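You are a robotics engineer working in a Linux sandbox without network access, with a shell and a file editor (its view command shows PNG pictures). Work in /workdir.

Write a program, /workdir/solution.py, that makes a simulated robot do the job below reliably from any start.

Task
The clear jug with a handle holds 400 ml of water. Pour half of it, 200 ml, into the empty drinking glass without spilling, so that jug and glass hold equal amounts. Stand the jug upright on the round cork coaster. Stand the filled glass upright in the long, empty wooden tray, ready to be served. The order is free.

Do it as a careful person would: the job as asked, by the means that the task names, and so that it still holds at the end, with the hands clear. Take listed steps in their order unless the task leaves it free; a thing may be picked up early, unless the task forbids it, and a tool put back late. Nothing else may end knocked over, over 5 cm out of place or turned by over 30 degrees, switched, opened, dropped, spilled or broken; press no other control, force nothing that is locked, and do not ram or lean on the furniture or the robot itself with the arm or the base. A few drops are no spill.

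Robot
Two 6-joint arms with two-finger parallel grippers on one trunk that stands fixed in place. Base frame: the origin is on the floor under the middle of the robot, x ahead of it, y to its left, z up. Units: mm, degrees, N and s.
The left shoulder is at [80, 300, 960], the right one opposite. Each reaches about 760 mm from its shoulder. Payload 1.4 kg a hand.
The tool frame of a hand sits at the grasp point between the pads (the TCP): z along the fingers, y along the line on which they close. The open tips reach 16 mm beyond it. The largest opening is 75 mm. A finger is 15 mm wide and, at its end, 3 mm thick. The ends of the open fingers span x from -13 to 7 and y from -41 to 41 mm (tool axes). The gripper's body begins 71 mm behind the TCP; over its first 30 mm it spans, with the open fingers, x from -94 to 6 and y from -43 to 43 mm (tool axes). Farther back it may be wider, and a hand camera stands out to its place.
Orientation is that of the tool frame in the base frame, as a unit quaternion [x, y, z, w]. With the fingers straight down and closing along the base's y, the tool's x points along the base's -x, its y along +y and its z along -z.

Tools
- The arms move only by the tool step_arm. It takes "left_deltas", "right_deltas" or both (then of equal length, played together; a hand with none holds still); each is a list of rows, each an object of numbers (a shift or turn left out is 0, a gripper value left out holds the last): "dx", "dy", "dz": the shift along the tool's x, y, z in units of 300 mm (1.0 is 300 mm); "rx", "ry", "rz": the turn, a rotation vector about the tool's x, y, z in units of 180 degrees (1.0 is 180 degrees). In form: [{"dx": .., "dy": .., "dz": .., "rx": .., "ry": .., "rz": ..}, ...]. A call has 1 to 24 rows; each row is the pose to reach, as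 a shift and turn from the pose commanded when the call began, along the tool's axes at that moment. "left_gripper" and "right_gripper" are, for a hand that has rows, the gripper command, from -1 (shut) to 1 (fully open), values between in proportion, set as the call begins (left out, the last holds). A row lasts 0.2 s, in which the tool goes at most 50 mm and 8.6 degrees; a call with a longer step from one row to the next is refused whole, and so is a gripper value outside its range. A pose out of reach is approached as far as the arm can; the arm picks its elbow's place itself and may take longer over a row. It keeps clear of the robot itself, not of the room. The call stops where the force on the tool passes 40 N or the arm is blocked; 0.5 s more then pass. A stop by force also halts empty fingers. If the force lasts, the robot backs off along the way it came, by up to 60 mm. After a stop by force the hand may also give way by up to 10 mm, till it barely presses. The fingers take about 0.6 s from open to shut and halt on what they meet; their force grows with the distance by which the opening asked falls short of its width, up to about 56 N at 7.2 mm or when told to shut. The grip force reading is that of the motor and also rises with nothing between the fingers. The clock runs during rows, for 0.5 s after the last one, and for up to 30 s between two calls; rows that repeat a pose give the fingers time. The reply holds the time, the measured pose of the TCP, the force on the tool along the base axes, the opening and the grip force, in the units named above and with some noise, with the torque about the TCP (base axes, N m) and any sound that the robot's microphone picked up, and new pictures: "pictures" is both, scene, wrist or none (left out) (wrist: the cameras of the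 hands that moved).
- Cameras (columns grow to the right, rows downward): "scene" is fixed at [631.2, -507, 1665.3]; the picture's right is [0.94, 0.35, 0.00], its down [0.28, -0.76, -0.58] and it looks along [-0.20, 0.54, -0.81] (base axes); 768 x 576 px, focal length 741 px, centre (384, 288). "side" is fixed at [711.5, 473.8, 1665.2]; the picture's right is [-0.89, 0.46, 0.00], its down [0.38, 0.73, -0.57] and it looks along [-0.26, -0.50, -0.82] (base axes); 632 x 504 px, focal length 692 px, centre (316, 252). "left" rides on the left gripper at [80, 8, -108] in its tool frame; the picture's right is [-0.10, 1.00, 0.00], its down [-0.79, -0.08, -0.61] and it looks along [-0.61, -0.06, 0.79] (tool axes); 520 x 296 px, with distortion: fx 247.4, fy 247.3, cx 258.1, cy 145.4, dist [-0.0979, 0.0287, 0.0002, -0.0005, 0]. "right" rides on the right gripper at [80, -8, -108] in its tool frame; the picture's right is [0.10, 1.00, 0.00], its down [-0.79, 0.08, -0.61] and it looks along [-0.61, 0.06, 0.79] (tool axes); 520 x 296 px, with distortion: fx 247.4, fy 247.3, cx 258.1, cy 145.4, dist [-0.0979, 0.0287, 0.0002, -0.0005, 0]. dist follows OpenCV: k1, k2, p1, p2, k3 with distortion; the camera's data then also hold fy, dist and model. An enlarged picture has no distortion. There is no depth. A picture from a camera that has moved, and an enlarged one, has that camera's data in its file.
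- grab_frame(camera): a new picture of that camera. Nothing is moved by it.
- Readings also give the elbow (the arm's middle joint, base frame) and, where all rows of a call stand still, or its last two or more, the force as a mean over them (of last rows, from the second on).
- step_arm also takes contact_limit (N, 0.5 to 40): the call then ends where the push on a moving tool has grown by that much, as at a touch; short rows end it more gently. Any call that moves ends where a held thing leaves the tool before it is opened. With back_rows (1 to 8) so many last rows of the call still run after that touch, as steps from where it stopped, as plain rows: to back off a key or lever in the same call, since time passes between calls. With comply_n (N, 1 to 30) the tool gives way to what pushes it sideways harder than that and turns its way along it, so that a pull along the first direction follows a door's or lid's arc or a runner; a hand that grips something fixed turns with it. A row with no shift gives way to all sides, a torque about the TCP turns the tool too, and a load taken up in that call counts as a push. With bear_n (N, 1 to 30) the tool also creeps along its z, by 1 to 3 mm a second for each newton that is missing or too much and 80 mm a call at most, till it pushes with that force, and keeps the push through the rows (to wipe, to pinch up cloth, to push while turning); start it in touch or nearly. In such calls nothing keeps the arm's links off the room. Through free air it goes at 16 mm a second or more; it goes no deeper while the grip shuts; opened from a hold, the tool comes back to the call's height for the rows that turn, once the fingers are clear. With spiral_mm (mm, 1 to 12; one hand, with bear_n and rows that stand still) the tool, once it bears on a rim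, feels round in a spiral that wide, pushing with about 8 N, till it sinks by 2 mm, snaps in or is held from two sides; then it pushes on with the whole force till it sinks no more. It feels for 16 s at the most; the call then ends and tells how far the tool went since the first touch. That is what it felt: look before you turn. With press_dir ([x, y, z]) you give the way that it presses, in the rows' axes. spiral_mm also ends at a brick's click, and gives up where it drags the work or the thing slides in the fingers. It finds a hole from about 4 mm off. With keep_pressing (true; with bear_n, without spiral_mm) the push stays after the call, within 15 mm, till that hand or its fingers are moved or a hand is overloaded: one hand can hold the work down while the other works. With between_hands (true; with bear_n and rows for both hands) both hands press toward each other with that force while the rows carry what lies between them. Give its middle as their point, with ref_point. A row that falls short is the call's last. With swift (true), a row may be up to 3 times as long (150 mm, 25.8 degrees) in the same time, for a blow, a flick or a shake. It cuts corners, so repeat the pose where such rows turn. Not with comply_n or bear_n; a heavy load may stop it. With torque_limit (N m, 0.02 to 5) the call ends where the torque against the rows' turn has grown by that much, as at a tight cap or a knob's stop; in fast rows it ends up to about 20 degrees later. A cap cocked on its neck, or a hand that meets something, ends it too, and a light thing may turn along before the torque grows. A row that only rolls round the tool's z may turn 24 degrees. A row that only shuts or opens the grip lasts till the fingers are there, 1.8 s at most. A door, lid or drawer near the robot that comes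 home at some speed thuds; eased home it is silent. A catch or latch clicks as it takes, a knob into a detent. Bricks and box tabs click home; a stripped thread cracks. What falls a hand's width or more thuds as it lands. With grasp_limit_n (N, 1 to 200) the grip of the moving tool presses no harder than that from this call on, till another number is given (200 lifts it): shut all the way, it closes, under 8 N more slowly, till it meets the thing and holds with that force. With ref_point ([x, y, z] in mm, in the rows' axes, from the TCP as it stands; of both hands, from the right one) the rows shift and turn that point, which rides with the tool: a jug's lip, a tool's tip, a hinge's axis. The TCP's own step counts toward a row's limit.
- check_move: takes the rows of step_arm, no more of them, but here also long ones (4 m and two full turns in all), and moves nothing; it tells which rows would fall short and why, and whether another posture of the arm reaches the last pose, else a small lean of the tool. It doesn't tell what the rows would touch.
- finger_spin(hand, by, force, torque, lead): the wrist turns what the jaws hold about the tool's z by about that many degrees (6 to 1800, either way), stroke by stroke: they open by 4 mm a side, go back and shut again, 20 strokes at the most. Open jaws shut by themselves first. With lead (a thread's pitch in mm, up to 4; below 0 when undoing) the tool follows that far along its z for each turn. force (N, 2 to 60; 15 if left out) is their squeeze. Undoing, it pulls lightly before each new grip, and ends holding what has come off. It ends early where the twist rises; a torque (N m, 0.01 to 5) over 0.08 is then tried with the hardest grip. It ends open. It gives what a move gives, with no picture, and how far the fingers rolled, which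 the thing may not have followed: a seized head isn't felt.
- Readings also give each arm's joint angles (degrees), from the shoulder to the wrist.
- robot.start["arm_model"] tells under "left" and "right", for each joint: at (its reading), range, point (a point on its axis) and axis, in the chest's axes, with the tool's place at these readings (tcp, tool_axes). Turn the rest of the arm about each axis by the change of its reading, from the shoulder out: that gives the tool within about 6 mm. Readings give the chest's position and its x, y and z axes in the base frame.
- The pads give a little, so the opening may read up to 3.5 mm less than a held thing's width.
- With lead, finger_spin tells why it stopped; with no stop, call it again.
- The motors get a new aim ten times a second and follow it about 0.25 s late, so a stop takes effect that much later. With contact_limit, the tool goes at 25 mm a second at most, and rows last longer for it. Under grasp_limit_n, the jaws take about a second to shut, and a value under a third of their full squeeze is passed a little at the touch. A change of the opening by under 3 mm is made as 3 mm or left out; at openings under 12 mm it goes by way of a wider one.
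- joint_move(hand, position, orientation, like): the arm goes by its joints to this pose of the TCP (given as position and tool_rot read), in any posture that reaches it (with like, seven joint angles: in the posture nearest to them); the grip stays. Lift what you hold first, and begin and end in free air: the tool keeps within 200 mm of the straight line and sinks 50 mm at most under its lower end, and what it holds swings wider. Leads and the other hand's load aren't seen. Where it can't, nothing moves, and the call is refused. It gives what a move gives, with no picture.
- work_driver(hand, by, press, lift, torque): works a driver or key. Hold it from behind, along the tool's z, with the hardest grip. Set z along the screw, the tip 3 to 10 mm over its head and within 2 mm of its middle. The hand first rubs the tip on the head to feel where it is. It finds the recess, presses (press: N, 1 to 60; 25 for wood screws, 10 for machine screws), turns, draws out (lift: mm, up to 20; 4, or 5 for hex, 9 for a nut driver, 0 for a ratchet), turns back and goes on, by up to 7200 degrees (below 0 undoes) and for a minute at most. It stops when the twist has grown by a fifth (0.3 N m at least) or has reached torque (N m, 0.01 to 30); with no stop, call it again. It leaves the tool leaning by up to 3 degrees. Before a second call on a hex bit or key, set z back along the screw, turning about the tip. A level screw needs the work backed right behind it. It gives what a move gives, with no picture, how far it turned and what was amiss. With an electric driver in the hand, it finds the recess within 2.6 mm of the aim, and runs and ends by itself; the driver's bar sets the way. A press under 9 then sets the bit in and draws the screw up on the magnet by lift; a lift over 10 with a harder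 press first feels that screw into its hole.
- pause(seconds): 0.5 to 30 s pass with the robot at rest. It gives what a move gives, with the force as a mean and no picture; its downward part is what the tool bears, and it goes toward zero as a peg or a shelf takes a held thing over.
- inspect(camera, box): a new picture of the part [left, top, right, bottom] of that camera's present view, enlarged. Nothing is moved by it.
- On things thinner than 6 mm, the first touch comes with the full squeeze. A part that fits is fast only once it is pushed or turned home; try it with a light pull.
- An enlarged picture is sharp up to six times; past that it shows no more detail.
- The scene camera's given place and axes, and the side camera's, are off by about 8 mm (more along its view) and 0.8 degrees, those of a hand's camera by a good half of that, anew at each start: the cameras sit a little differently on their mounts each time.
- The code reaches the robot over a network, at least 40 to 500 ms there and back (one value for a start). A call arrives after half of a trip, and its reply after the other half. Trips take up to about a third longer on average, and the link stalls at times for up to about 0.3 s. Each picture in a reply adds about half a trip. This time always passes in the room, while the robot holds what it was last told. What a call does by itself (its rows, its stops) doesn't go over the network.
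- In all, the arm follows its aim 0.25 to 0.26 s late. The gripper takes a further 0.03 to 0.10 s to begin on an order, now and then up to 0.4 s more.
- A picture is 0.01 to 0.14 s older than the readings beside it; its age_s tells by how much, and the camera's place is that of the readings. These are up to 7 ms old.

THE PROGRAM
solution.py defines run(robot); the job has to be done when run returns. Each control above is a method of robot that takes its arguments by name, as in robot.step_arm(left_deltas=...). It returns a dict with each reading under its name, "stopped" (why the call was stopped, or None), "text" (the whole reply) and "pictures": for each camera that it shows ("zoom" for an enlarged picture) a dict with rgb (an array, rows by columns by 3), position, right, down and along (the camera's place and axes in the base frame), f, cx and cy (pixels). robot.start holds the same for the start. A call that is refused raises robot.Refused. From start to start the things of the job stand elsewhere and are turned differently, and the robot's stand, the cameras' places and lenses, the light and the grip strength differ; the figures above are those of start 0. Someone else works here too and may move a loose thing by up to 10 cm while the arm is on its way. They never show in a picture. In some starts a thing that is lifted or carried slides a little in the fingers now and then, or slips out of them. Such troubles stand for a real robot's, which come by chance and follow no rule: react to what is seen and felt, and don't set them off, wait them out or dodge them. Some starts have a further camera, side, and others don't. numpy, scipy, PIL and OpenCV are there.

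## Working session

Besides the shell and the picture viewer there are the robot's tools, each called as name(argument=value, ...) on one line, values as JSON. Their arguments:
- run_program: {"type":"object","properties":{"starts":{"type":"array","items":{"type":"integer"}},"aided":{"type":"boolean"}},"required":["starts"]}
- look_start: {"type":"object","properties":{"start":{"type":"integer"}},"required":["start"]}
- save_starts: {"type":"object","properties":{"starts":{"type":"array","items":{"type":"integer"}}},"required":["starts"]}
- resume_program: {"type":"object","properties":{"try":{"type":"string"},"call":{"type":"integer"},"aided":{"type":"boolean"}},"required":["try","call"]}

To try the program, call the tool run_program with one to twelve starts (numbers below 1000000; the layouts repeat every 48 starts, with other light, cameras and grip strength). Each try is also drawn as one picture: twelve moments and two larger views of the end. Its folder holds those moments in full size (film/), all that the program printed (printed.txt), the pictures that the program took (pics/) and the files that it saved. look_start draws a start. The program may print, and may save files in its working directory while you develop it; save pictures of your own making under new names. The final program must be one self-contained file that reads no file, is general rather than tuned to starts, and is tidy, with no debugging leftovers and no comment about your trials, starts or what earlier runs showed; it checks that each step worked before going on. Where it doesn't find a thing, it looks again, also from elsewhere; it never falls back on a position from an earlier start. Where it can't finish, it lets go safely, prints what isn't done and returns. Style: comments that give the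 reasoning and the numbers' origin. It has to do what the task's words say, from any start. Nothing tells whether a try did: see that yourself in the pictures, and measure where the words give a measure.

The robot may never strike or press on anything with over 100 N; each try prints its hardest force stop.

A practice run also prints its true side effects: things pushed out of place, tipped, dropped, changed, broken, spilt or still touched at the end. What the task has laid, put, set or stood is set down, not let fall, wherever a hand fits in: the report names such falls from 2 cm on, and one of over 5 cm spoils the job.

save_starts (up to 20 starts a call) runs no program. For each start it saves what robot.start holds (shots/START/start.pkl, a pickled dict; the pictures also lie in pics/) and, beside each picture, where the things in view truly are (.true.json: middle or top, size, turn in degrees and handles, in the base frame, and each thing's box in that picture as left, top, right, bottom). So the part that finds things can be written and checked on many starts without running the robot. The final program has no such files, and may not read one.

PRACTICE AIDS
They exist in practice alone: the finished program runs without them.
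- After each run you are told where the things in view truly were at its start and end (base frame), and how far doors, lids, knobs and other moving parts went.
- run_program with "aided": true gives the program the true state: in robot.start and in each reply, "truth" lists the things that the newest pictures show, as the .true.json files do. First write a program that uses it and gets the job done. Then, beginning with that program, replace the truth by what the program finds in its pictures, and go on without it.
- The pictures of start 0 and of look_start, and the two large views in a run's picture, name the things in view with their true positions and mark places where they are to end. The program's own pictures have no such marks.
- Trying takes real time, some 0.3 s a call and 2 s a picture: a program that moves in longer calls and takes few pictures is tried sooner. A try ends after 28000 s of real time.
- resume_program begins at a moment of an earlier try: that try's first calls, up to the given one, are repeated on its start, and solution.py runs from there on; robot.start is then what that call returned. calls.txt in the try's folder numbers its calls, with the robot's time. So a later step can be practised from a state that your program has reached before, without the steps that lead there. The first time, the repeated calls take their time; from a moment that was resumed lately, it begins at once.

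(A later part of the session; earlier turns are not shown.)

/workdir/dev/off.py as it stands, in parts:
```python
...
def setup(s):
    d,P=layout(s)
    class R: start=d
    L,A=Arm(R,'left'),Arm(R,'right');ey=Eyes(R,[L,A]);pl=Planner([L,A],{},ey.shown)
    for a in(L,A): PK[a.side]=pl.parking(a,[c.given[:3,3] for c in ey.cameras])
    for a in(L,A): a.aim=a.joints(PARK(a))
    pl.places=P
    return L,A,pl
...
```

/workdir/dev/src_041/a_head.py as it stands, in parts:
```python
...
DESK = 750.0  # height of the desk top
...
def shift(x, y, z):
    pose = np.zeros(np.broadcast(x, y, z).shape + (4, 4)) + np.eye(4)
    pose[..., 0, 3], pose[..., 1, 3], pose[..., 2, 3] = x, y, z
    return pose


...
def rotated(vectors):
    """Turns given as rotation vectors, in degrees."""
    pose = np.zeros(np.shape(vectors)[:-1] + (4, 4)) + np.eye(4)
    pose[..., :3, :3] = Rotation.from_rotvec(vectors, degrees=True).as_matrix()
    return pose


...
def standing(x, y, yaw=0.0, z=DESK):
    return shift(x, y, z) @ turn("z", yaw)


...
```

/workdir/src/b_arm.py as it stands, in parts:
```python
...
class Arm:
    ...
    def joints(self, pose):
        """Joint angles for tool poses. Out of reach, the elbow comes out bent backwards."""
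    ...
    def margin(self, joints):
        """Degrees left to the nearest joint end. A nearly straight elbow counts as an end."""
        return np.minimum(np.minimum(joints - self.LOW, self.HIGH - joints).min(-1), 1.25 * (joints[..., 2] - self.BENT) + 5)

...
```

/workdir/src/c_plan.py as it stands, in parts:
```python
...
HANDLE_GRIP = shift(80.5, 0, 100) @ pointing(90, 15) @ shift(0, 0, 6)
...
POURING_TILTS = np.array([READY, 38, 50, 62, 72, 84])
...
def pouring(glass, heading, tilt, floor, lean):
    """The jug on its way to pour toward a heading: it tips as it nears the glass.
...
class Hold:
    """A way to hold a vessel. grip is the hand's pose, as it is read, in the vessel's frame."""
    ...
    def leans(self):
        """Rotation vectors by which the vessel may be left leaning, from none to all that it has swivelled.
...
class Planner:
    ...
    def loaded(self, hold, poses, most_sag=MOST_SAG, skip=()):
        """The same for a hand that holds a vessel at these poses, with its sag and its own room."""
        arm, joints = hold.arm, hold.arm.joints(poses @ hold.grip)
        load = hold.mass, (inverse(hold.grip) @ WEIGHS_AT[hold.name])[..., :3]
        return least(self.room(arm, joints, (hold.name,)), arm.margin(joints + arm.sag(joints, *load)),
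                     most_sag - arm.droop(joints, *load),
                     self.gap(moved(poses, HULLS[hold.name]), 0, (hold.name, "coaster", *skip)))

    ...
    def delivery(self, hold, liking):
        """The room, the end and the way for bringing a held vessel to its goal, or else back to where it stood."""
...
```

```bash
cd /workdir; cat src/d_sight.py
```

```text
# ---------------------------------------------------------------- what the things look like
# Clear glass has no colour to go by, only fine lines: rims, outlines, the edge of the water.
# Each thing is a set of such lines, measured off enlarged pictures, in its own frame.

HEIGHTS = {"jug": 167, "glass": 92, "coaster": 6, "tray": 40}
WALLS = {"jug": ([0, 20, 40, 65, 90, 115, 140, 167], [43.8, 45.5, 46.9, 46.2, 43, 40, 38, 40.3]),
         "glass": ([0, 92], [35.2, 39.8])}  # heights, and the outer radius at each
HANDLE = np.array([[54, 0, 148], [68, 0, 143], [76.5, 0, 135], [82, 0, 120], [81, 0, 98], [74.5, 0, 79.5],
                   [67, 0, 61], [53.5, 0, 50]])  # its middle line
# The edge of a finger as its own camera sees it; y counts outward from the pad.
FINGER = np.array([[-39.1, 0.7, -29.9], [-6.5, -0.4, 13.4], [7.1, 1.2, 19.5], [5.7, 7.5, -8.4],
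                   [8.6, 22.5, -52.2], [7.7, 23.5, -59.5]])


THICK = 2.5  # the walls
FLOORS = {"jug": 2.0, "glass": 12.0}


def volume(name, level):
    """The ml that stand in a vessel up to this height."""
    z = np.linspace(FLOORS[name], level, 50)
    return np.pi * np.mean((np.interp(z, *WALLS[name]) - THICK) ** 2) * (level - FLOORS[name]) / 1000


def level_of(name, amount):
    """How high so many ml stand in a vessel."""
    heights = np.linspace(FLOORS[name], HEIGHTS[name], 20)
    return np.interp(amount, [volume(name, height) for height in heights], heights)


def around(name, pose, pad):
    """Points that enclose a thing with a border."""
    radius = {"jug": 75, "glass": 40, "coaster": 50, "tray": 135}[name] + pad
    return moved(pose, np.vstack([ring(radius, -pad / 2), ring(radius, HEIGHTS[name] + pad / 2)]))


def dense(corners, steps):
    corners = np.asarray(corners, float)
    marks = np.linspace(0, len(corners) - 1, steps * (len(corners) - 1) + 1)
    return np.stack([np.interp(marks, np.arange(len(corners)), column) for column in corners.T], -1)


def round_points(radius, degrees, z):
    angle = np.radians(degrees)
    return np.stack(np.broadcast_arrays(radius * np.cos(angle), radius * np.sin(angle), z), -1)


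def flared(radius, degrees, z):
    """Points on the jug's wall, which the spout draws out by 11 mm at the rim."""
    spout = 11 * np.exp(-(wrapped(degrees - 180) / 22) ** 2) * np.clip((z - 136) / 31, 0, 1)
    return round_points(radius + spout, degrees, z)


def outline(name, eye, fine, level=None):
    """The lines that a thing shows to an eye at this place in its frame.

    fine sets their steps, and level is the height of the water in the glass, if that is known.
    """
    toward = bearing(eye)[..., None]
    around = np.linspace(0, 360, 24 * fine + 1)
    front = toward + np.linspace(-60, 60, 5 * fine + 1)
    if name == "coaster":
        return [round_points(49.5, around, 6), round_points(50, front, 0)]
    if name == "tray":
        corners = np.array([[1, 1, 1], [-1, 1, 1], [-1, -1, 1], [1, -1, 1], [1, 1, 1]])
        return [dense(corners * size, 4 * fine) for size in ([125, 65, 40], [121, 61, 40], [125, 65, 0])]
    z = np.linspace(5, HEIGHTS[name] - 5, (12 if name == "jug" else 7) * fine)
    radius = np.interp(z, *WALLS[name])
    # The outline of a turned shape lies where the line of sight grazes it.
    graze = (radius + np.gradient(radius, z) * (eye[..., 2:] - z)) / np.hypot(eye[..., :1], eye[..., 1:2])
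    graze = np.degrees(np.arccos(graze.clip(-1, 1)))
    foot = round_points(WALLS[name][1][0], front, 0.5)
    if name == "glass":
        water = [round_points(np.interp(level, *WALLS[name]) - THICK, around[::2], level)] if level else []
        return [round_points(38.4, around, 91.3), round_points(33, around[::2], 10), foot, *water,
                round_points(radius, toward - graze, z), round_points(radius, toward + graze, z)]
    bar, half = dense(HANDLE, fine), np.array([6, 7.6, 6])
    aside = np.cross(np.gradient(bar, axis=0), bar - eye[..., None, :]) * half
    aside *= half / np.linalg.norm(aside, axis=-1, keepdims=True)
    return [flared(39, around, 167), foot, bar + aside, bar - aside,
            flared(radius, toward - graze, z), flared(radius, toward + graze, z)]


def climb(rate, mean, spread, rounds=7, count=140):
    """Seeks the peak of rate: draws trials, then draws anew like the best of them, and so on.

    Gives the best trial, its rating, and the spread that is left.
    """
    random = np.random.default_rng(0)
    best = mean = np.asarray(mean, float)
    spread = np.diag(spread) if np.ndim(spread) == 1 else spread
    for _ in range(rounds):
        trials = np.vstack([best, mean + random.standard_normal((count, len(mean))) @ spread])
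        ratings = rate(trials)
        top = trials[np.argsort(-ratings)[:count // 8]]
        scatter = 0.6 * (top - mean).T @ (top - mean) / len(top) + 0.4 * spread.T @ spread
        best, mean, spread = top[0], top.mean(0), np.linalg.cholesky(scatter + 1e-9 * np.eye(len(mean))).T
    return best, ratings.max(), spread


def nudged(pose, pivot, changes):
    """A pose shifted and turned (mm and a rotation vector, base axes) about a point."""
    return shift(*(pivot + changes[..., :3]).T) @ rotated(changes[..., 3:]) @ shift(*-pivot) @ pose


class View:
    """A picture with its camera, in which things are found by laying their outlines over it."""

    def __init__(self, picture, offset=0.0):
        self.rgb = picture["rgb"].astype(np.float32)
        self.camera = shift(*(picture["position"] + offset))
        self.camera[:3, :3] = np.c_[picture["right"], picture["down"], picture["along"]]
        self.focus, self.centre = picture["f"], np.array([picture["cx"], picture["cy"]]) - 0.5
        self.free = np.ones(self.rgb.shape[:2], np.uint8)  # not behind the camera's own fingers
        self.level = None  # of the water in the glass
        self.fields = {}

    def pixels(self, poses, points):
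        local = moved(inverse(self.camera) @ poses, points)
        return (self.centre + self.focus * local[..., :2] / local[..., 2:].clip(1)).astype(np.float32)

    def eye(self, poses):
        return moved(inverse(poses), self.camera[None, :3, 3])[..., 0, :]

    def scale(self, point):
        """Pixels for a mm at a point."""
        return self.focus / np.linalg.norm(point - self.camera[:3, 3])

    def field(self, blur):
        """For each pixel, how clearly a line runs there and which way, blurred by so many pixels.

        The strength is taken against the neighbourhood and the grain, so that a faint line counts
        like a bold one in any light. The way is kept as twice and four times the angle: then light
        on dark is the same as dark on light, and lines that run across cancel out.
        """
        blur = round(2 * blur) / 2
        if not self.fields:
            grey = cv2.GaussianBlur(self.rgb.mean(2), None, 1)
            way = cv2.Scharr(grey, -1, 0, 1) - 1j * cv2.Scharr(grey, -1, 1, 0)
            power = abs(way) ** 2 + 1e-6
            grain = 6 * np.median(power) + 1
            clear = self.free * power / np.sqrt((cv2.GaussianBlur(power, None, 2.5) + grain) * (power + grain))
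            twice = way ** 2 / power
            self.fields[0] = (np.dstack([twice, twice ** 2]) * clear[..., None] / 2).astype(np.complex64).view(np.float32)
        if blur not in self.fields:
            self.fields[blur] = cv2.GaussianBlur(self.fields[0], None, blur)
        return self.fields[blur]

    @staticmethod
    def sample(image, pixels):
        rows = pixels.reshape(-1, *pixels.shape[-2:])
        values = [cv2.remap(image, part, None, cv2.INTER_LINEAR) for part in np.array_split(rows, len(rows) // 30000 + 1)]
        return np.concatenate(values).reshape(pixels.shape[:-1] + image.shape[2:])

    def match(self, poses, lines, blur):
        """How well the picture bears out these lines at each pose: about 0 for none, 1 for all."""
        marks = []
        for line in lines:
            pixels = self.pixels(poses, line)
            way = np.diff(pixels, axis=-2).view(np.complex64)[..., 0]
            twice = way.conj() ** 2 / (abs(way) ** 2 + 1e-9)
            seen = self.sample(self.field(blur), (pixels[..., 1:, :] + pixels[..., :-1, :]) / 2).view(np.complex64)
            marks.append((seen[..., 0] * twice + seen[..., 1] * twice ** 2).real.mean(-1))
        # The root favours a pose that explains all lines fairly over one that explains a few well.
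        roots = np.sqrt(np.clip(marks, -0.1, None) + 0.15)
        return np.average(roots, 0, [line.shape[-2] for line in lines]) ** 2 - 0.15

    def wooden(self, poses, name):
        """The share of the coaster's or tray's top that has the warm colour of wood and cork."""
        x, y = choices(np.linspace(-1, 1, 5), (-1, 0, 1))
        points = np.c_[x, y, 0 * x + 1] * ([110, 52, 35] if name == "tray" else [30, 30, 6])
        red, green, blue = np.moveaxis(self.sample(self.rgb, self.pixels(poses, points)), -1, 0)
        return ((red > 1.25 * blue + 8) & (red > 1.03 * green) & (red < 1.7 * green)).mean(-1)

    def rate(self, name, poses, blur, fine=1):
        rating = self.match(poses, outline(name, self.eye(poses), fine, self.level), blur)
        return rating * self.wooden(poses, name) if name in ("coaster", "tray") else rating

    def fit(self, name, guess, aside, up, tilt, anchor=None):
        """The pose near a guess that the picture bears out best, and how well.

        aside, up and tilt tell by how much the guess is typically off, where it tilts about the
        point anchor.
        """
        middle = moved(guess, [[0, 0, HEIGHTS[name] / 2]])[0]
        anchor = middle if anchor is None else anchor
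        doubt = np.array([aside, aside, up, tilt, tilt, 6 if name in ("jug", "tray") else 0.01])
        scale = self.scale(middle)

        def rate(poses, blur, fine):
            change = poses @ inverse(guess)
            change = np.c_[moved(change, [anchor])[:, 0] - anchor, rotation_of(change)]
            return self.rate(name, poses, blur * scale, fine) - 0.004 * ((change / doubt) ** 2).sum(-1)

        count = 1500 + int(10 * aside ** 2)
        trials = nudged(guess, anchor, np.random.default_rng(0).standard_normal((count, 6)) * doubt)
        ratings, fits = rate(trials, 2.5, 1), []
        for _ in range(4):
            pose = trials[ratings.argmax()]
            ratings[np.linalg.norm(trials[:, :3, 3] - pose[:3, 3], axis=1) < 0.7 * min(aside, 15)] = -1
            pivot = middle + pose[:3, 3] - guess[:3, 3]
            change, _, spread = climb(lambda changes: rate(nudged(pose, pivot, changes), 1.5, 1), np.zeros(6),
                                      np.minimum(doubt, [5, 5, 5, 3, 3, 6]))
            change, rating, spread = climb(lambda changes: rate(nudged(pose, pivot, changes), 0.7, 2), change, 1.5 * spread)
            fits.append((nudged(pose, pivot, change), rating, pivot + change[:3], spread))
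        pose, _, pivot, spread = max(fits, key=lambda fit: fit[1])
        change, rating, _ = climb(lambda changes: rate(nudged(pose, pivot, changes), 0.7, 2), np.zeros(6), 3 * spread, 10)
        return nudged(pose, pivot, change), rating

    def fit_standing(self, name, guess, *doubts):
        """The same for a thing that may be turned any way. The jug's handle only shows once its body is in place."""
        pose, rating = self.fit(name, guess, *doubts)
        turned = self.spun(name, pose, 1)
        if angle_between(pose, turned) > 7:
            other = self.fit(name, guess @ turn("z", heading_of(turned) - heading_of(guess)), *doubts)
            # The true handle adds about 0.1 to the rating; a stray line that looks like it, a few hundredths.
            if other[1] > rating + 0.04:
                return other
        return pose, rating

    def fit_held(self, hold, guess):
        """The same for a vessel in a hand, whose reading is off by some mm and degrees."""
        return self.fit(hold.name, guess, 9, 9, 0.5 if self.overhead(hold) else 5, hold.arm.pose[:3, 3])

    def overhead(self, hold):
        """Whether this looks down into the glass. All its lines then run near the rim, and any lean seems to fit."""
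        ray = self.camera[:3, 3] - hold.pose[:3, 3]
        return hold.name == "glass" and ray[2] > 1.8 * np.hypot(*ray[:2])

    def turned_held(self, hold):
        """The likeliest pose of a held vessel that may have turned far, above all about the line between the pads."""
        hand = hold.arm.pose
        changes = np.random.default_rng(0).standard_normal((20000, 6)) * [7, 7, 7, 18, 25, 12]
        poses = hand @ shift(*changes[:, :3].T) @ rotated(changes[:, 3:]) @ inverse(hold.planned)
        ratings, fits = self.rate(hold.name, poses, 4 * self.scale(hold.pose[:3, 3])), []
        for _ in range(4):
            best = ratings.argmax()
            ratings[np.linalg.norm(changes[:, 3:] - changes[best, 3:], axis=1) < 12] = -1
            fits.append(self.fit(hold.name, poses[best], 5, 5, 4, hand[:3, 3]))
        return max(fits, key=lambda fit: fit[1])[0]

    def water(self, name, pose):
        """Heights in an upright vessel, and how clearly the edge of the water shows at each."""
        z = np.arange(14, HEIGHTS[name] - 7, 0.25)[:, None]
        radius, toward = np.interp(z, *WALLS[name]) - THICK, bearing(self.eye(pose))
        arcs = [round_points(radius, toward + np.linspace(*ends, 40), z) for ends in ((-70, 70), (100, 260))]
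        return z[:, 0], np.mean([self.match(pose, [arc], 0.5 * self.scale(pose[:3, 3])) for arc in arcs], 0)

    def blank(self, name, pose):
        """Hides the lines of a thing, so that they aren't taken for another's."""
        for line in outline(name, self.eye(pose), 2):
            width = round(5 * self.scale(pose[:3, 3]))
            cv2.polylines(self.free, [self.pixels(pose, line).round().astype(np.int32)], False, 0, max(width, 2))
        self.fields = {}

    def search(self, name, count, near=None):
        """The likeliest few places of a thing on the part of the desk that is in reach, or near a place."""
        step = 8 if name == "tray" else 5
        poses = standing(*choices(np.arange(220, 880, step), np.arange(-440, 320, step),
                                  np.arange(0, 180, 6) if name == "tray" else [0]))
        if near is not None:
            poses = poses[distance(poses, near) < 140]
        middles = self.sample(self.free, self.pixels(poses, [[0, 0, HEIGHTS[name] / 2]]))[:, 0]
        poses = poses[middles > 0]
        if name in ("coaster", "tray") and len(poses):
            poses = poses[self.wooden(poses, name) > 0.45]
        if not len(poses):
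            return []
        blur = 0.5 * step * self.scale(poses[:, :3, 3].mean(0))
        ratings, places = self.rate(name, poses, blur), []
        while len(places) < count and ratings.max() > 0:
            place = poses[ratings.argmax()]
            ratings[distance(poses, place) < 25] = 0
            places.append(self.spun(name, place, 2))
        return places

    def spun(self, name, place, blur):
        """The jug at this place, turned to where handle and spout show, to blur mm. Other things as they are."""
        if name != "jug":
            return place
        turned = place @ turn("z", np.arange(0, 360, 2 * blur))
        return turned[self.rate(name, turned, blur * self.scale(place[:3, 3]), 2).argmax()]


def finger_lines(opening):
    edge = dense(FINGER, 8) + [0, opening / 2, 0]
    return [edge, edge * [1, -1, 1]]


def mount_error(view, arm):
    """How far a hand's camera sits from its given place, in the tool frame, told by the open fingers."""
    lines = finger_lines(arm.opening)

    def rate(errors, blur):
        return view.match(arm.pose @ shift(*-errors.T), lines, blur)

    error, _, spread = climb(lambda errors: rate(errors, 2), np.zeros(3), [5, 4, 6])
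    error, rating, _ = climb(lambda errors: rate(errors, 0), error, 2 * spread)
    return error, rating


def hide_hand(view, arm):
    """Blanks the camera's own fingers and the rail that they run on."""
    fingers = [np.vstack([line, [[8, line[-1, 1], -85], [-60, line[0, 1], -65]]]) for line in finger_lines(arm.opening)]
    rail = [[6, -50, -66], [6, 50, -66], [6, 50, -110], [6, -50, -110]]
    for part in (*fingers, rail):
        cv2.fillPoly(view.free, [view.pixels(arm.pose, part).astype(np.int32)], 0)
    view.free = cv2.erode(view.free, np.ones((7, 7), np.uint8))


def levelled(pose, anchor):
    """Stands a pose upright by turning it about a point."""
    axis = np.cross(pose[:3, 2], [0, 0, 1])
    return nudged(pose, anchor, np.r_[0, 0, 0, np.degrees(axis)])


def enlarged(robot, camera, pose=None, points=None):
    """A picture of the part of a camera's view that holds these points, or of all of it."""
    lens = robot.start["pictures"][camera]
    size = lens["rgb"].shape[1::-1]
    box = np.array([(0, 0), size])
    if points is not None:
        local = moved(inverse(pose), points)
        rays = local[:, :2] / local[:, 2:].clip(20)
        squares, (k1, k2) = (rays ** 2).sum(1, keepdims=True).clip(0, 2), lens.get("dist", (0, 0))[:2]
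        pixels = [lens["cx"], lens["cy"]] + lens["f"] * rays * (1 + k1 * squares + k2 * squares ** 2)
        part = np.clip([pixels.min(0), pixels.max(0)], 0, size)
        box = part if (part[1] - part[0]).min() > 30 else box
    return robot.inspect(camera=camera, box=box.astype(int).ravel().tolist())["pictures"]["zoom"]


class Camera:
    """A fixed camera. Its errors come to much the same shift all over the desk, which it learns."""

    # Ratings from which a thing counts as seen; look-alikes stay below.
    SEEN = {"coaster": 0.5, "tray": 0.5, "jug": 0.33, "glass": 0.33}

    def __init__(self, robot, name):
        self.robot, self.name = robot, name
        self.given = View(robot.start["pictures"][name]).camera
        self.sights = {}  # where it saw the standing things, without the offset
        self.offset = np.zeros(3)
        self.distrust()

    def distrust(self):
        """It sits some 8 mm off its given place, and looks some 0.8 degrees aside."""
        self.doubt = np.hypot(8, 0.014 * np.linalg.norm(self.given[:3, 3] - [500, 0, DESK]))

    def mend(self, errors, gain):
        """Shifts the offset by the errors of the named things' sights. Along a line of sight they tell nothing."""
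        rays = np.array([self.sights[name][:3, 3] - self.given[:3, 3] for name in errors])
        errors = np.array(list(errors.values()))
        across = errors - rays * ((errors * rays).sum(1) / (rays ** 2).sum(1))[:, None]
        self.offset = self.offset + gain * across.mean(0)

    def learn(self, name, place):
        """Corrects the offset by a thing that a hand has found at this place, to some 4 mm."""
        self.mend({name: (place - self.place(name, place[2, 3]))[:3, 3]}, self.doubt ** 2 / (self.doubt ** 2 + 4 ** 2))
        self.sights[name] = self.sights[name] @ turn("z", heading_of(place) - heading_of(self.sights[name]))
        self.doubt = 4.0

    def view(self, points=None):
        return View(enlarged(self.robot, self.name, shift(*self.offset) @ self.given, points), self.offset)

    def place(self, name, z=DESK):
        return self.grounded(self.sights[name], z)

    def grounded(self, sight, z=DESK):
        """Where a sight puts a thing that stands at this height, which tells more than its size does."""
        foot, ray = sight[:3, 3] + self.offset, sight[:3, 3] - self.given[:3, 3]
        foot = foot + ray * (z - foot[2]) / ray[2]
        return standing(foot[0], foot[1], heading_of(sight), z)

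    def spot(self, wide, name, last, anywhere, jug):
        """A sight of a thing, or None, and its rating. jug is a pose not to take for the glass."""
        def blanked(view):
            if name == "glass" and jug is not None:
                view.blank("jug", jug)
            return view

        wide = blanked(wide)
        fits = [] if last is None else [wide.fit(name, last, 4, 4, 0.5)]
        sure = name in self.sights and fits[0][1] > 1.3 * self.SEEN[name]
        if not sure:
            fits += [wide.fit(name, guess, 4, 4, 0.5) for guess in wide.search(name, 5, None if anywhere else last)]
        if not sure and name in WALLS:
            # The fine lines of glass are only told from their look-alikes in an enlarged picture.
            likely, fits = sorted(fits, key=lambda fit: -fit[1]), []
            for guess, rating in likely:
                if (rating > max(0.65 * likely[0][1], 0.6 * self.SEEN[name]) and len(fits) < 3
                        and all(distance(guess, pose) > 15 for pose, _ in fits)):
                    view = blanked(self.view(around(name, guess, 25)))
                    fits.append(view.fit_standing(name, view.spun(name, guess, 2), 7, 7, 0.5))
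                    if fits[-1][1] > 1.4 * self.SEEN[name]:
                        break
        pose, rating = max(fits, key=lambda fit: fit[1], default=(None, 0))
        return shift(*-self.offset) @ pose if rating > self.SEEN[name] else None, rating


class Eyes:
    """All cameras. The fixed ones keep track of the things; those on the hands look closely."""

    def __init__(self, robot, arms):
        self.robot, pictures = robot, robot.start["pictures"]
        self.cameras = [Camera(robot, name) for name in ("scene", "side") if name in pictures]
        self.mounts, self.mount_errors, self.windows = {}, {}, {}
        for arm in arms:
            view = View(pictures[arm.side])
            hide_hand(view, arm)
            self.mounts[arm], self.mount_errors[arm] = inverse(arm.pose) @ view.camera, (np.zeros(3), 0.0)
            view.camera, view.free[[0, -1]], view.free[:, [0, -1]] = self.mounts[arm], 0, 0
            self.windows[arm] = view, cv2.distanceTransform(view.free, cv2.DIST_L2, 3)

    def shown(self, arm, poses, points):
        """The share of points that an open hand at these poses would see, with 5 degrees to spare for its errors."""
        view, clearance = self.windows[arm]
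        return (view.sample(clearance, view.pixels(inverse(poses), points)) / (0.09 * view.focus)).clip(0, 1).mean(-1)

    def hand(self, arm, points=None):
        picture = enlarged(self.robot, arm.side, arm.pose @ self.mounts[arm], points)
        view = View(picture, arm.pose[:3, :3] @ self.mount_errors[arm][0])
        hide_hand(view, arm)
        return view

    def calibrate(self, arm):
        """Finds how the hand's camera sits; dark fingers show poorly on the desk, so the best try is kept."""
        if self.mount_errors[arm][1] < 0.8 and arm.opening > 70:
            found = mount_error(View(enlarged(self.robot, arm.side)), arm)
            self.mount_errors[arm] = max(found, self.mount_errors[arm], key=lambda error: error[1])

    def seers(self, name):
        """The fixed cameras that have seen a thing where it stands, the surest first."""
        return sorted((camera for camera in self.cameras if name in camera.sights), key=lambda camera: camera.doubt)

    def forget(self, name):
        for camera in self.seers(name):
            del camera.sights[name]

    def match(self, heights):
        """Sets the less sure fixed camera right by the surer one, through the things that both see at these heights."""
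        surer, *others = sorted(self.cameras, key=lambda camera: camera.doubt)
        for other in others:
            errors = {name: (surer.place(name, z) - other.place(name, z))[:3, 3]
                      for name, z in heights.items() if name in surer.sights and name in other.sights}
            if errors:
                other.mend(errors, 1)
                other.doubt = min(other.doubt, surer.doubt + 1)

    def find(self, name, last, anywhere, jug, slack, wides):
        """Looks for a thing by the fixed cameras, first where it stood. Tells whether it is "still" or "moved".

        Gives None if it isn't seen. wides keeps the cameras' whole pictures from one thing to the next.
        """
        seers, news, still = self.seers(name), [], False
        for camera in seers + [camera for camera in self.cameras if camera not in seers]:
            wides[camera] = wides.get(camera) or camera.view()
            sight, rating = camera.spot(wides[camera], name, last, anywhere, jug)
            if sight is None:
                continue
            if camera in seers:
                away = distance(camera.grounded(sight), camera.place(name))
            else:
                away = np.inf if last is None else distance(camera.grounded(sight), last) - 2 * camera.doubt
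            if away > slack:
                news.append((rating, camera, sight))
                continue
            still = True
            camera.sights.setdefault(name, sight)
            if not anywhere:
                break
        if still or not news:
            return "still" if still else None
        self.forget(name)
        _, best, best_sight = max(news, key=lambda new: new[0])
        for _, camera, sight in news:
            if distance(camera.grounded(sight), best.grounded(best_sight)) < 10 + 2 * (camera.doubt + best.doubt):
                camera.sights[name] = sight
        return "moved"

    def held(self, hold, watch=None):
        """Where a held vessel is seen, by the fixed cameras or in the watching view if there is one; else None."""
        def fixed():
            return [camera.view(around(hold.name, hold.pose, 40)) for camera in self.cameras]

        views = [watch] if watch else fixed()
        fits = [view.fit_held(hold, hold.pose) for view in views]
        if hold.by_handle and max(rating for _, rating in fits) < 0.42:
            # It is hidden, or its weight has turned it in the fingers, which a vessel that hangs by its
            # rim isn't prone to. What one picture suggests, the others must bear out.
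            witnesses = views + (fixed() if watch else []) + [self.hand(hold.arm)]
            guesses = [hold.pose] + [view.turned_held(hold) for view in witnesses]
            trials = [[view.fit_held(hold, guess) for view in witnesses] for guess in guesses]
            support = [sum(max(0, rating - 0.23) for _, rating in trial) for trial in trials]
            support[0] += 0.06
            *fits, (own, own_rating) = trials[np.argmax(support)]
            fits = fits[:len(views)]
            # The holding hand's own camera shares its errors, so it only tells of a big turn.
            if not watch and max(rating for _, rating in fits) < 0.3 and own_rating > 0.25:
                return own if angle_between(own, hold.pose) > 12 else None
        seen = [(*fit, view) for fit, view in zip(fits, views) if fit[1] > (0.2 if view.overhead(hold) else 0.3)]
        seen.sort(key=lambda sight: sight[2].overhead(hold) - sight[1])
        if not seen:
            return None
        # A picture tells how the vessel is turned, and its place to 2 mm across the line of sight, but
        # along it only to 3 % of the distance. The arm's reading, good to 6 mm, or 9 in height, fills in.
        pose = nudged(hold.pose, hold.arm.pose[:3, 3], np.r_[0, 0, 0, rotation_of(seen[0][0] @ inverse(hold.pose))])
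        mouth = [0, 0, HEIGHTS[hold.name], 1]
        weights, pull = np.diag(1 / np.square([6, 6, 9])), 0
        for sight, _, view in seen:
            ray = (sight @ mouth - view.camera[:, 3])[:3]
            weight = inverse(2 ** 2 * np.eye(3) + 0.03 ** 2 * np.outer(ray, ray))
            weights, pull = weights + weight, pull + weight @ ((sight - pose) @ mouth)[:3]
        return shift(*np.linalg.solve(weights, pull)) @ pose
```

```bash
cd /workdir; cat dev/off.py dev/t_room.py; grep -v " fit " runs/047_start5/log.txt | grep -v -E "water|tip|mouth|swing|WIDE" | awk '$1>40' | cut -c1-170 | head -90
```

```text
import sys,pickle,json,time;sys.path.insert(0,'dev')
for f in('a_head','b_arm','c_plan','d_sight'): exec(open(f'/workdir/src/{f}.py').read())
def layout(s):
    T={};d=pickle.load(open(f'/workdir/shots/{s}/start.pkl','rb'))
    for c in d['pictures']:
        for t in json.load(open(f'/workdir/shots/{s}/pics/000_{c}.true.json'))['things']:
            if 'centre' in t or t['name'] not in T: T[t['name']]=t
    P={}
    for k,n in(('jug','water jug'),('glass','tumbler'),('coaster','coaster'),('tray','string tray')):
        c=T[n].get('centre',T[n].get('top'));P[k]=standing(c[0],c[1],T[n]['yaw'] if k!='glass' else 0)
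    P['jug']=P['jug']@shift(-17.5,0,0)
    return d,P
PK={}
def PARK(a): return PK[a.side]
def setup(s):
    d,P=layout(s)
    class R: start=d
    L,A=Arm(R,'left'),Arm(R,'right');ey=Eyes(R,[L,A]);pl=Planner([L,A],{},ey.shown)
    for a in(L,A): PK[a.side]=pl.parking(a,[c.given[:3,3] for c in ey.cameras])
    for a in(L,A): a.aim=a.joints(PARK(a))
    pl.places=P
    return L,A,pl
np.set_printoptions(legacy='1.25')
def play(s,P2=None):
    L,A,pl=setup(s);P=pl.places;t=time.time();out=[];rs=[]
    if P2: P2(P)
    def go(arm,pose):
        rm,r=pl.route(arm,pose);rs.append(int(rm));arm.aim=r[-1]
    def take(h):
        go(h.arm,pl.viewpoint(h.arm,h.name,bearing((P[h.name]@h.grip)[:3,2])));go(h.arm,h.outside(P[h.name]@h.grip));h.arm.aim=h.arm.joints(P[h.name]@h.grip)
    def deliver(h,start,liking=None):
        sc,room,end,way=pl.landing(h,start,*pl.goals(h),liking);P[h.name]=end;o=h.outside(end@h.grip)
        h.arm.aim=h.arm.joints(shift(0,0,90)@o@turn('y',15) if h.by_handle else shift(0,0,15)@o);go(h.arm,PARK(h.arm))
        return 'r%d lift%d sw%d'%(room,way[-1][2,3]-750,wrapped(heading_of(end)-heading_of(start)))
    try:
        for k in range(3):
            H=Hold(A,'jug',0.72,HANDLE_GRIP,P['jug'],True);h=pl.standing_room(H,P['jug']);out.append('h%d'%h)
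            if h>0.8*GOOD: break
            lk=pl.handle_liking(H);hd=pl.pinch('jug',0.72,[A],lk);take(hd);out.append('[p%d %s]'%(np.degrees(np.arcsin(-hd.grip[2,2])).round(),deliver(hd,P['jug'],lk)))
        take(H);A.aim=A.joints(shift(0,0,30)@P['jug']@H.grip);J=P.pop('jug');hd,fl,_,way=pl.pour(H);P['jug']=J;R=pouring(P['glass'],hd,READY,fl,0);A.aim=A.joints(R@H.grip);del P['jug']
        out.append('pour %d %d r%d'%(hd,fl-750,pl.loaded(H,pouring(P['glass'],hd,POURING_TILTS,fl,0)).min()))
        js=pouring(P['glass'],hd,np.array([READY,50,80]),fl,0);w=pl.watch(L,H,js);out.append('w%.2f/%.2f a%d'%(pl.shown(L,w,moved(P['glass'],HULLS['glass'])),pl.shown(L,w,moved(js,HULLS['jug'][36:49]).reshape(-1,3)),wrapped(bearing(w[:3,2])-heading_of(js[-1]))));go(L,w);go(L,PARK(L));H.mass=.52;out.append('back '+deliver(H,R))
        g=pl.pinch('glass',.42,[L,A]);take(g);out.append('serve %s p%d %s'%(g.arm.side[0],np.degrees(np.arcsin(-g.grip[2,2])).round(),deliver(g,P['glass'])))
        out.append(str((inverse(P['tray'])@P['glass'])[:2,3].round().astype(int)))
    except Trouble as e: out.append('TROUBLE '+str(e))
    return ' '.join(out)+' pk%d,%d'%tuple(a.joints(PARK(a))[0].round() for a in(L,A))+' routes %s t%.0f'%(sorted(rs)[:3],time.time()-t)
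if __name__=='__main__':
  for s in range(36): print(s,play(s))
exec(open('/workdir/dev/off.py').read().split("if __name__")[0])
np.set_printoptions(precision=0,suppress=True,linewidth=200,legacy='1.25')
def parts(pl,hold,poses,skip=()):
    arm=hold.arm;j=arm.joints(poses@hold.grip);load=hold.mass,(inverse(hold.grip)@WEIGHS_AT[hold.name])[:3]
    b=arm.balls(j)
    return dict(joints=j,margin=arm.margin(j),mload=arm.margin(j+arm.sag(j,*load)),sag=MOST_SAG-arm.droop(j,*load),furn=np.array([(np.linalg.norm(b-b.clip(*box),axis=-1)-Arm.RADII).min(-1) for box in FURNITURE[:5]]).T,gap=pl.gap(b,Arm.RADII,(hold.name,)),own=pl.gap(moved(poses,HULLS[hold.name]),0,(hold.name,'coaster',*skip)))
if __name__=='__main__':
    L,A,pl=setup(25);P=pl.places;P['jug']=standing(*P['coaster'][:2,3],-60,756)
    print({k:v[:2,3].round() for k,v in P.items()},heading_of(P['tray']))
    for arm in (L,A):
        try: g=pl.pinch('glass',.42,[arm])
        except Trouble as e: print(e);continue
        sc,room,end,way=pl.landing(g,P['glass'],*pl.goals(g));print(arm.side,sc,room,end[:3,3],(inverse(P['tray'])@end)[:2,3],np.degrees(np.arcsin(-g.grip[2,2])))
        print(parts(pl,g,np.array([way[-1],end]),['tray']))
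    L,A,pl=setup(23);P=pl.places;J=P.pop('jug')
    for slid in([0,0,0],[2,-1,-7],[18,1,-11],[2,-1,7]):
        H=Hold(A,'jug',0.72,HANDLE_GRIP,J,True);H.grip=rotated(np.array(slid,float))@HANDLE_GRIP
        H.grip=shift(*HANDLE_GRIP[:3,3])@rotated(np.array(slid,float))@shift(*-HANDLE_GRIP[:3,3])@HANDLE_GRIP
        hd=np.arange(0,360,3)
        for fl in (42,68):
          for lean in H.leans()[::2,0]:
            poses=pouring(P['glass'],hd[:,None],POURING_TILTS,DESK+fl,lean);r=pl.loaded(H,poses).min(-1);k=r.argmax();print(slid,fl,'lean %.0f'%lean,hd[k],r[max(0,k-4):k+5])
        if slid[0]==2: print(parts(pl,H,poses[k]))
 46  65.7   track coaster None [ 305 -157] 2 tray still [681  52] 2 glass still [441  19] 1 off [-25  -3 -30] [ 7  3 -6]
 46  65.7   review True foot [ 379. -161.  776.] tilt 2 slid [-5. -4. -9.]
 52  74.2   track coaster None [ 305 -157] 2 tray still [681  52] 2 glass still [441  19] 1 off [-26  -2 -32] [ 7  3 -6]
 52  74.2   review True foot [ 309. -155.  775.] tilt 2 slid [ -7.  -2. -11.]
 52  74.2 LOWER
 53  79.8     lag [ 0.4 -0.7  3.7]
 54  81.3     lag [1.1 0.  3.9]
 55  82.8     lag [ 0.5 -0.3  3.3]
 56  84.3     lag [ 0.6 -0.4  3.9]
 57  85.8     lag [1.3 0.1 5.5]
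 58  87.3     lag [ 1.8 -0.3 10. ]
 59  89.5 WITHDRAW above aim 3 [ 311. -157.  752.]
 60  90.8   relaxed [ 0. -0. -0.]
 63  95.6 CLEAR
 71 102.3   track coaster None [ 305 -157] 2 tray still [681  52] 2 jug still [ 309 -153] 2 glass still [441  19] 2 off [-26   3 -33] [ 7  3 -6]
 71 102.3 SURVEYED off goal 5 153 fills [401.] poured 0
 72 116.0   mount right [-1.6 -5.7 -5.8] 0.93
 73 116.0   locate jug 0.53 [-1 -9  0] err [  3 -14   0] tilt 0/0 yaw -4
 75 116.0   track coaster None [ 305 -157] 2 tray still [681  52] 2 jug still [ 309 -153] 2 glass still [441  19] 2 off [-26   3 -34] [ 7  3 -6]
 75 116.0 TAKE jug right pitch 45
 79 127.0   locate jug 0.42 [6 8 0] err [ 8 -5 -1] tilt 0/0 yaw -6
 82 130.4   locate jug 0.42 [-2  1  2] err [ 7 -5  2] tilt 0/0 yaw -3
 85 130.4   track coaster None [ 302 -161] 2 tray still [681  55] 2 jug still [ 309 -160] 2 glass still [436   9] 2 off [-29  -1 -34] [ 7  0 -4]
 87 138.4   closing at [ 0. -0. -2.]
 89 141.4   relaxed [-0.  0.  0.]
 90 144.3 took 7.0
 90 144.3 DELIVER
 96 145.7   track coaster None [ 304 -158] 2 tray still [683  58] 2 glass still [438  12] 2 off [-27   2 -34] [ 7  3 -5]
 96 145.7   review True foot [ 300. -167.  773.] tilt 4 slid [  2.   3. -10.]
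 96 145.7   landing room 24 [ 304. -158.  756.] lift 26 lean 0
103 155.6   track coaster None [ 304 -158] 2 tray still [683  58] 2 glass still [438  12] 2 off [-27   2 -34] [ 7  3 -5]
103 155.6   review True foot [ 310. -160.  781.] tilt 2 slid [  1.   5. -10.]
103 155.6 LOWER
104 161.7     lag [-1.7 -1.1 -3.7]
105 163.2     lag [-1.6 -1.2 -4.6]
106 164.9     lag [-0.7  0.7 -1.6]
107 166.5     lag [0.7 0.4 3.2]
108 169.6 WITHDRAW above aim 2 [ 305. -159.  755.]
109 170.9   relaxed [-0.  0.  0.]
112 175.9 CLEAR
120 180.1   track coaster None [ 304 -158] 2 tray still [683  58] 2 jug still [ 313 -152] 2 glass still [438  12] 2 off [-27   2 -34] [ 7  3 -4]
120 180.1 SURVEYED off goal 11 160 fills [401. 410.] poured 0
121 191.7   mount right [-1.6 -5.7 -5.8] 0.93
122 191.7   locate jug 0.59 [ 1 -3 -6] err [  2 -11  -6] tilt 0/0 yaw -7
125 191.7   track coaster None [ 304 -158] 2 tray still [683  58] 2 jug still [ 313 -152] 2 glass still [438  12] 2 off [-27   2 -34] [ 7  4 -4]
125 191.7 TAKE jug right handle
129 201.2   locate jug 0.31 [ 1 10 -3] err [ 4  2 -6] tilt 0/0 yaw 2
132 205.3   locate jug 0.36 [-3  1  3] err [ 1  4 -3] tilt 0/0 yaw 4
135 205.3   track coaster None [ 304 -160] 2 tray still [683  56] 2 jug still [ 313 -154] 2 glass still [438  10] 2 off [-27   1 -34] [ 8  3 -3]
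137 213.0   closing at [-1.  1. -1.]
139 215.5   relaxed [ 0. -0.  0.]
140 218.2 took 14.0
146 219.5   track coaster None [ 304 -155] 2 tray still [684  61] 2 glass still [438  15] 2 off [-26   5 -33] [ 7  7 -5]
146 219.5   review True foot [ 305. -175.  779.] tilt 9 slid [  9.   1. -10.]
153 227.4   track coaster None [ 304 -155] 2 tray still [684  61] 2 glass still [438  15] 2 off [-26   5 -33] [ 8  7 -5]
153 227.4   review True foot [ 395. -116.  801.] tilt 9 slid [  9.   1. -11.]
161 235.7   track coaster still [ 304 -155] 2 tray still [684  61] 2 glass moved [451  38] 1 off [-26   5 -33] [ 8  9 -6]
161 235.7   review False foot [535. -13. 807.] tilt 19 slid [ 10.   1. -12.]
168 243.4   track coaster still [ 304 -155] 2 tray still [684  61] 2 glass still [450  38] 1 off [-26   5 -33] [ 8 10 -5]
168 243.4   review True foot [610.  62. 808.] tilt 25 slid [ 10.   1. -13.]
170 249.8   mount left [-5.  -2.7  7. ] 1.16
171 249.8   locate glass 0.54 [-3  8 -5] err [ 2  8 -5] tilt 0/0
174 249.8   track coaster still [ 304 -155] 2 tray still [684  61] 2 glass still [450  38] 1 off [-26   5 -33] [ 9 10 -5]
174 249.8 FILL
277 360.3 DELIVER
282 361.7   track coaster still [ 304 -155] 2 tray still [684  61] 2 glass still [450  38] 1 off [-26   5 -33] [ 9 11 -4]
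282 361.7   review True foot [605.  51. 814.] tilt 26 slid [ 10.   0. -12.]
282 361.7   landing room 13 [ 304. -155.  758.] lift 70 lean 3
282 361.7 TROUBLE the right arm can't follow with its load
282 361.7 CLEAR
282 361.7 DELIVER
287 366.1   track coaster still [ 304 -155] 2 tray still [684  61] 2 glass still [450  38] 1 off [-26   5 -33] [ 9 11 -4]
287 366.1   review True foot [607.  52. 814.] tilt 26 slid [ 10.   1. -12.]
287 366.1   landing room 12 [ 304. -155.  758.] lift 70 lean 3
287 366.1 TROUBLE the right arm can't follow with its load
287 366.1 CLEAR
287 366.1 DELIVER
292 370.5   track coaster still [ 304 -155] 2 tray still [684  61] 2 glass still [450  38] 1 off [-26   5 -33] [10 11 -3]
292 370.5   review True foot [604.  50. 808.] tilt 25 slid [ 11.   1. -12.]
292 370.5   landing room 12 [ 304. -155.  758.] lift 70 lean 3
292 370.5 TROUBLE the right arm can't follow with its load
292 370.5 CLEAR
292 370.5 DELIVER
299 374.8   track coaster still [ 304 -155] 2 tray still [684  61] 2 glass still [450  38] 1 off [-26   5 -33] [10 12 -3]
299 374.8   review True foot [604.  51. 809.] tilt 25 slid [ 11.   1. -12.]
299 374.8   landing room 11 [ 304. -155.  758.] lift 70 lean 3
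299 374.8 TROUBLE the right arm can't follow with its load
299 374.8 LOWER
299 374.8 TROUBLE the right arm can't follow with its load
299 374.8 LOWER
```

```bash
cd /workdir; ls runs/047_start5; grep -E "mouth|off aim" runs/047_start5/log.txt | cut -c1-170 | head -20;  grep -E "off aim" runs/047_start5/log.txt | tail -3; cat runs/047_start5/report* 2>/dev/null | head -30
```

```text
calls.txt
film
film.png
fits.pkl
log.txt
pics
printed.txt
solution.py
186 265.1   mouth lip [ 28.   2. 160.] miss 8 tilt 36.2/38.0 lean -0 slid [ 9. -1. -9.]
198 283.9   mouth lip [ 15.  -5. 151.] miss 6 tilt 47.4/48.0 lean -0 slid [  9.  -2. -13.]
210 303.8   mouth lip [  9.   3. 126.] miss 4 tilt 57.7/56.0 lean -2 slid [  8.   0. -10.]
213 303.8   mouth lip [  6.   4. 127.] miss 6 tilt 57.6/56.0 lean -2 slid [  8.   0. -10.]
217 315.7   mouth lip [ 11.  -4. 124.] miss 4 tilt 57.9/58.0 lean -2 slid [  8.  -0. -13.]
220 317.5   mouth lip [  9.  -2. 121.] miss 5 tilt 59.5/60.0 lean -2 slid [  8.  -1. -13.]
223 319.2   mouth lip [  9.  -3. 118.] miss 5 tilt 60.4/61.1 lean -2 slid [  8.  -1. -13.]
226 321.0   mouth lip [ 12.  -4. 113.] miss 4 tilt 60.7/62.2 lean -2 slid [  8.  -1. -13.]
229 322.7   mouth lip [  8.  -2. 113.] miss 3 tilt 63.0/63.3 lean -2 slid [  8.  -0. -13.]
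232 324.4   mouth lip [  8.  -0. 114.] miss 4 tilt 63.5/64.4 lean -2 slid [  9.  -1. -12.]
235 326.1   mouth lip [  9.   3. 115.] miss 4 tilt 64.9/65.5 lean -2 slid [  9.  -1. -11.]
238 327.9   mouth lip [ 10.  -2. 113.] miss 2 tilt 66.5/66.6 lean -2 slid [  8.  -0. -12.]
241 329.6   mouth lip [ 10.  -2. 113.] miss 2 tilt 67.3/67.7 lean -2 slid [  8.  -0. -12.]
244 331.3   mouth lip [ 11.  -3. 114.] miss 4 tilt 69.0/68.8 lean -2 slid [  8.   0. -13.]
247 333.0   mouth lip [ 15.  -3. 114.] miss 5 tilt 69.9/69.9 lean -2 slid [  8.  -0. -13.]
250 334.8   mouth lip [  9.  -2. 116.] miss 5 tilt 70.2/71.0 lean -2 slid [  8.  -1. -13.]
253 336.5   mouth lip [ 15.  -2. 116.] miss 7 tilt 71.8/72.1 lean -2 slid [  8.  -0. -12.]
256 338.4   mouth lip [ 16.  -3. 116.] miss 7 tilt 72.8/73.2 lean -2 slid [  8.  -1. -12.]
259 340.1   mouth lip [ 11.  -3. 114.] miss 3 tilt 74.2/74.1 lean -2 slid [  8.  -0. -13.]
262 341.8   mouth lip [ 13.  -3. 115.] miss 4 tilt 74.3/74.5 lean -2 slid [  8.  -1. -13.]
```

```bash
cd /workdir/dev; cat > t_5.py <<'E'
exec(open('/workdir/dev/t_room.py').read().split("if __name__=='__main__':\n    L")[0])
L,A,pl=setup(5);P=pl.places;J=P.pop('jug');P['glass']=standing(450,38);P['coaster']=standing(304,-155)
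H=Hold(A,'jug',0.72,HANDLE_GRIP,J,True)
for slid in ([0,0,0],[10,1,-12]):
    H.grip=shift(*HANDLE_GRIP[:3,3])@rotated(np.array(slid,float))@shift(*-HANDLE_GRIP[:3,3])@HANDLE_GRIP
    hd=np.arange(0,360,3)
    for fl in (42,68):
      for lean in H.leans()[::2,0]:
        poses=pouring(P['glass'],hd[:,None],POURING_TILTS,DESK+fl,lean);r=pl.loaded(H,poses).min(-1)
        k1=r[:45].argmax();k2=45+r[45:].argmax();print(slid,fl,'lean %.0f'%lean,hd[k1],r[k1].round(),hd[k2],r[k2].round())
k=k2
H.mass=.52;A.aim=A.joints(poses[k,0]@H.grip);print(A.aim,poses[k,0][:3,3])
room,end,way=pl.delivery(H,None);print(room)
j=A.joints(way@H.grip);print(np.c_[way[:,:3,3],j,A.margin(j)][::2][:14])
E
python t_5.py
```

```text
[0, 0, 0] 42 lean -0 90 16.0 135 -10.0
[0, 0, 0] 42 lean -0 90 16.0 135 -10.0
[0, 0, 0] 42 lean -0 90 16.0 135 -10.0
[0, 0, 0] 68 lean -0 87 16.0 135 -11.0
[0, 0, 0] 68 lean -0 87 16.0 135 -11.0
[0, 0, 0] 68 lean -0 87 16.0 135 -11.0
[10, 1, -12] 42 lean -0 132 -10.0 180 -5.0
[10, 1, -12] 42 lean -5 108 -8.0 186 -4.0
[10, 1, -12] 42 lean -10 111 -7.0 192 -3.0
[10, 1, -12] 68 lean -0 132 -10.0 180 -5.0
[10, 1, -12] 68 lean -5 108 -8.0 186 -4.0
[10, 1, -12] 68 lean -10 111 -7.0 192 -3.0
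[ 21.  20.  22.  17.  62. -41.] [614.  44. 837.]
13.837898138561968
[[ 614.   44.  837.   21.   20.   22.   17.   62.  -41.    5.]
 [ 614.   44.  837.   21.   20.   22.   17.   62.  -41.    5.]
 [ 614.   44.  837.   21.   20.   22.   17.   62.  -41.    5.]
 [ 609.   35.  836.   21.   24.   29.   13.   63.  -40.   14.]
 [ 600.   15.  834.   19.   29.   40.    8.   63.  -40.   25.]
 [ 589.   -4.  832.   18.   33.   48.    5.   64.  -39.   24.]
 [ 579.  -23.  830.   16.   37.   55.    2.   64.  -38.   24.]
 [ 568.  -41.  828.   14.   40.   61.   -0.   65.  -37.   23.]
 [ 556.  -57.  826.   13.   43.   67.   -2.   65.  -37.   23.]
 [ 544.  -73.  824.   11.   45.   72.   -4.   66.  -36.   22.]
 [ 530.  -87.  821.   10.   48.   77.   -6.   66.  -36.   22.]
 [ 516. -100.  819.    8.   51.   82.   -8.   67.  -35.   21.]
 [ 501. -112.  817.    7.   53.   87.  -10.   67.  -34.   21.]
 [ 485. -121.  815.    6.   55.   92.  -12.   67.  -33.   21.]]
```

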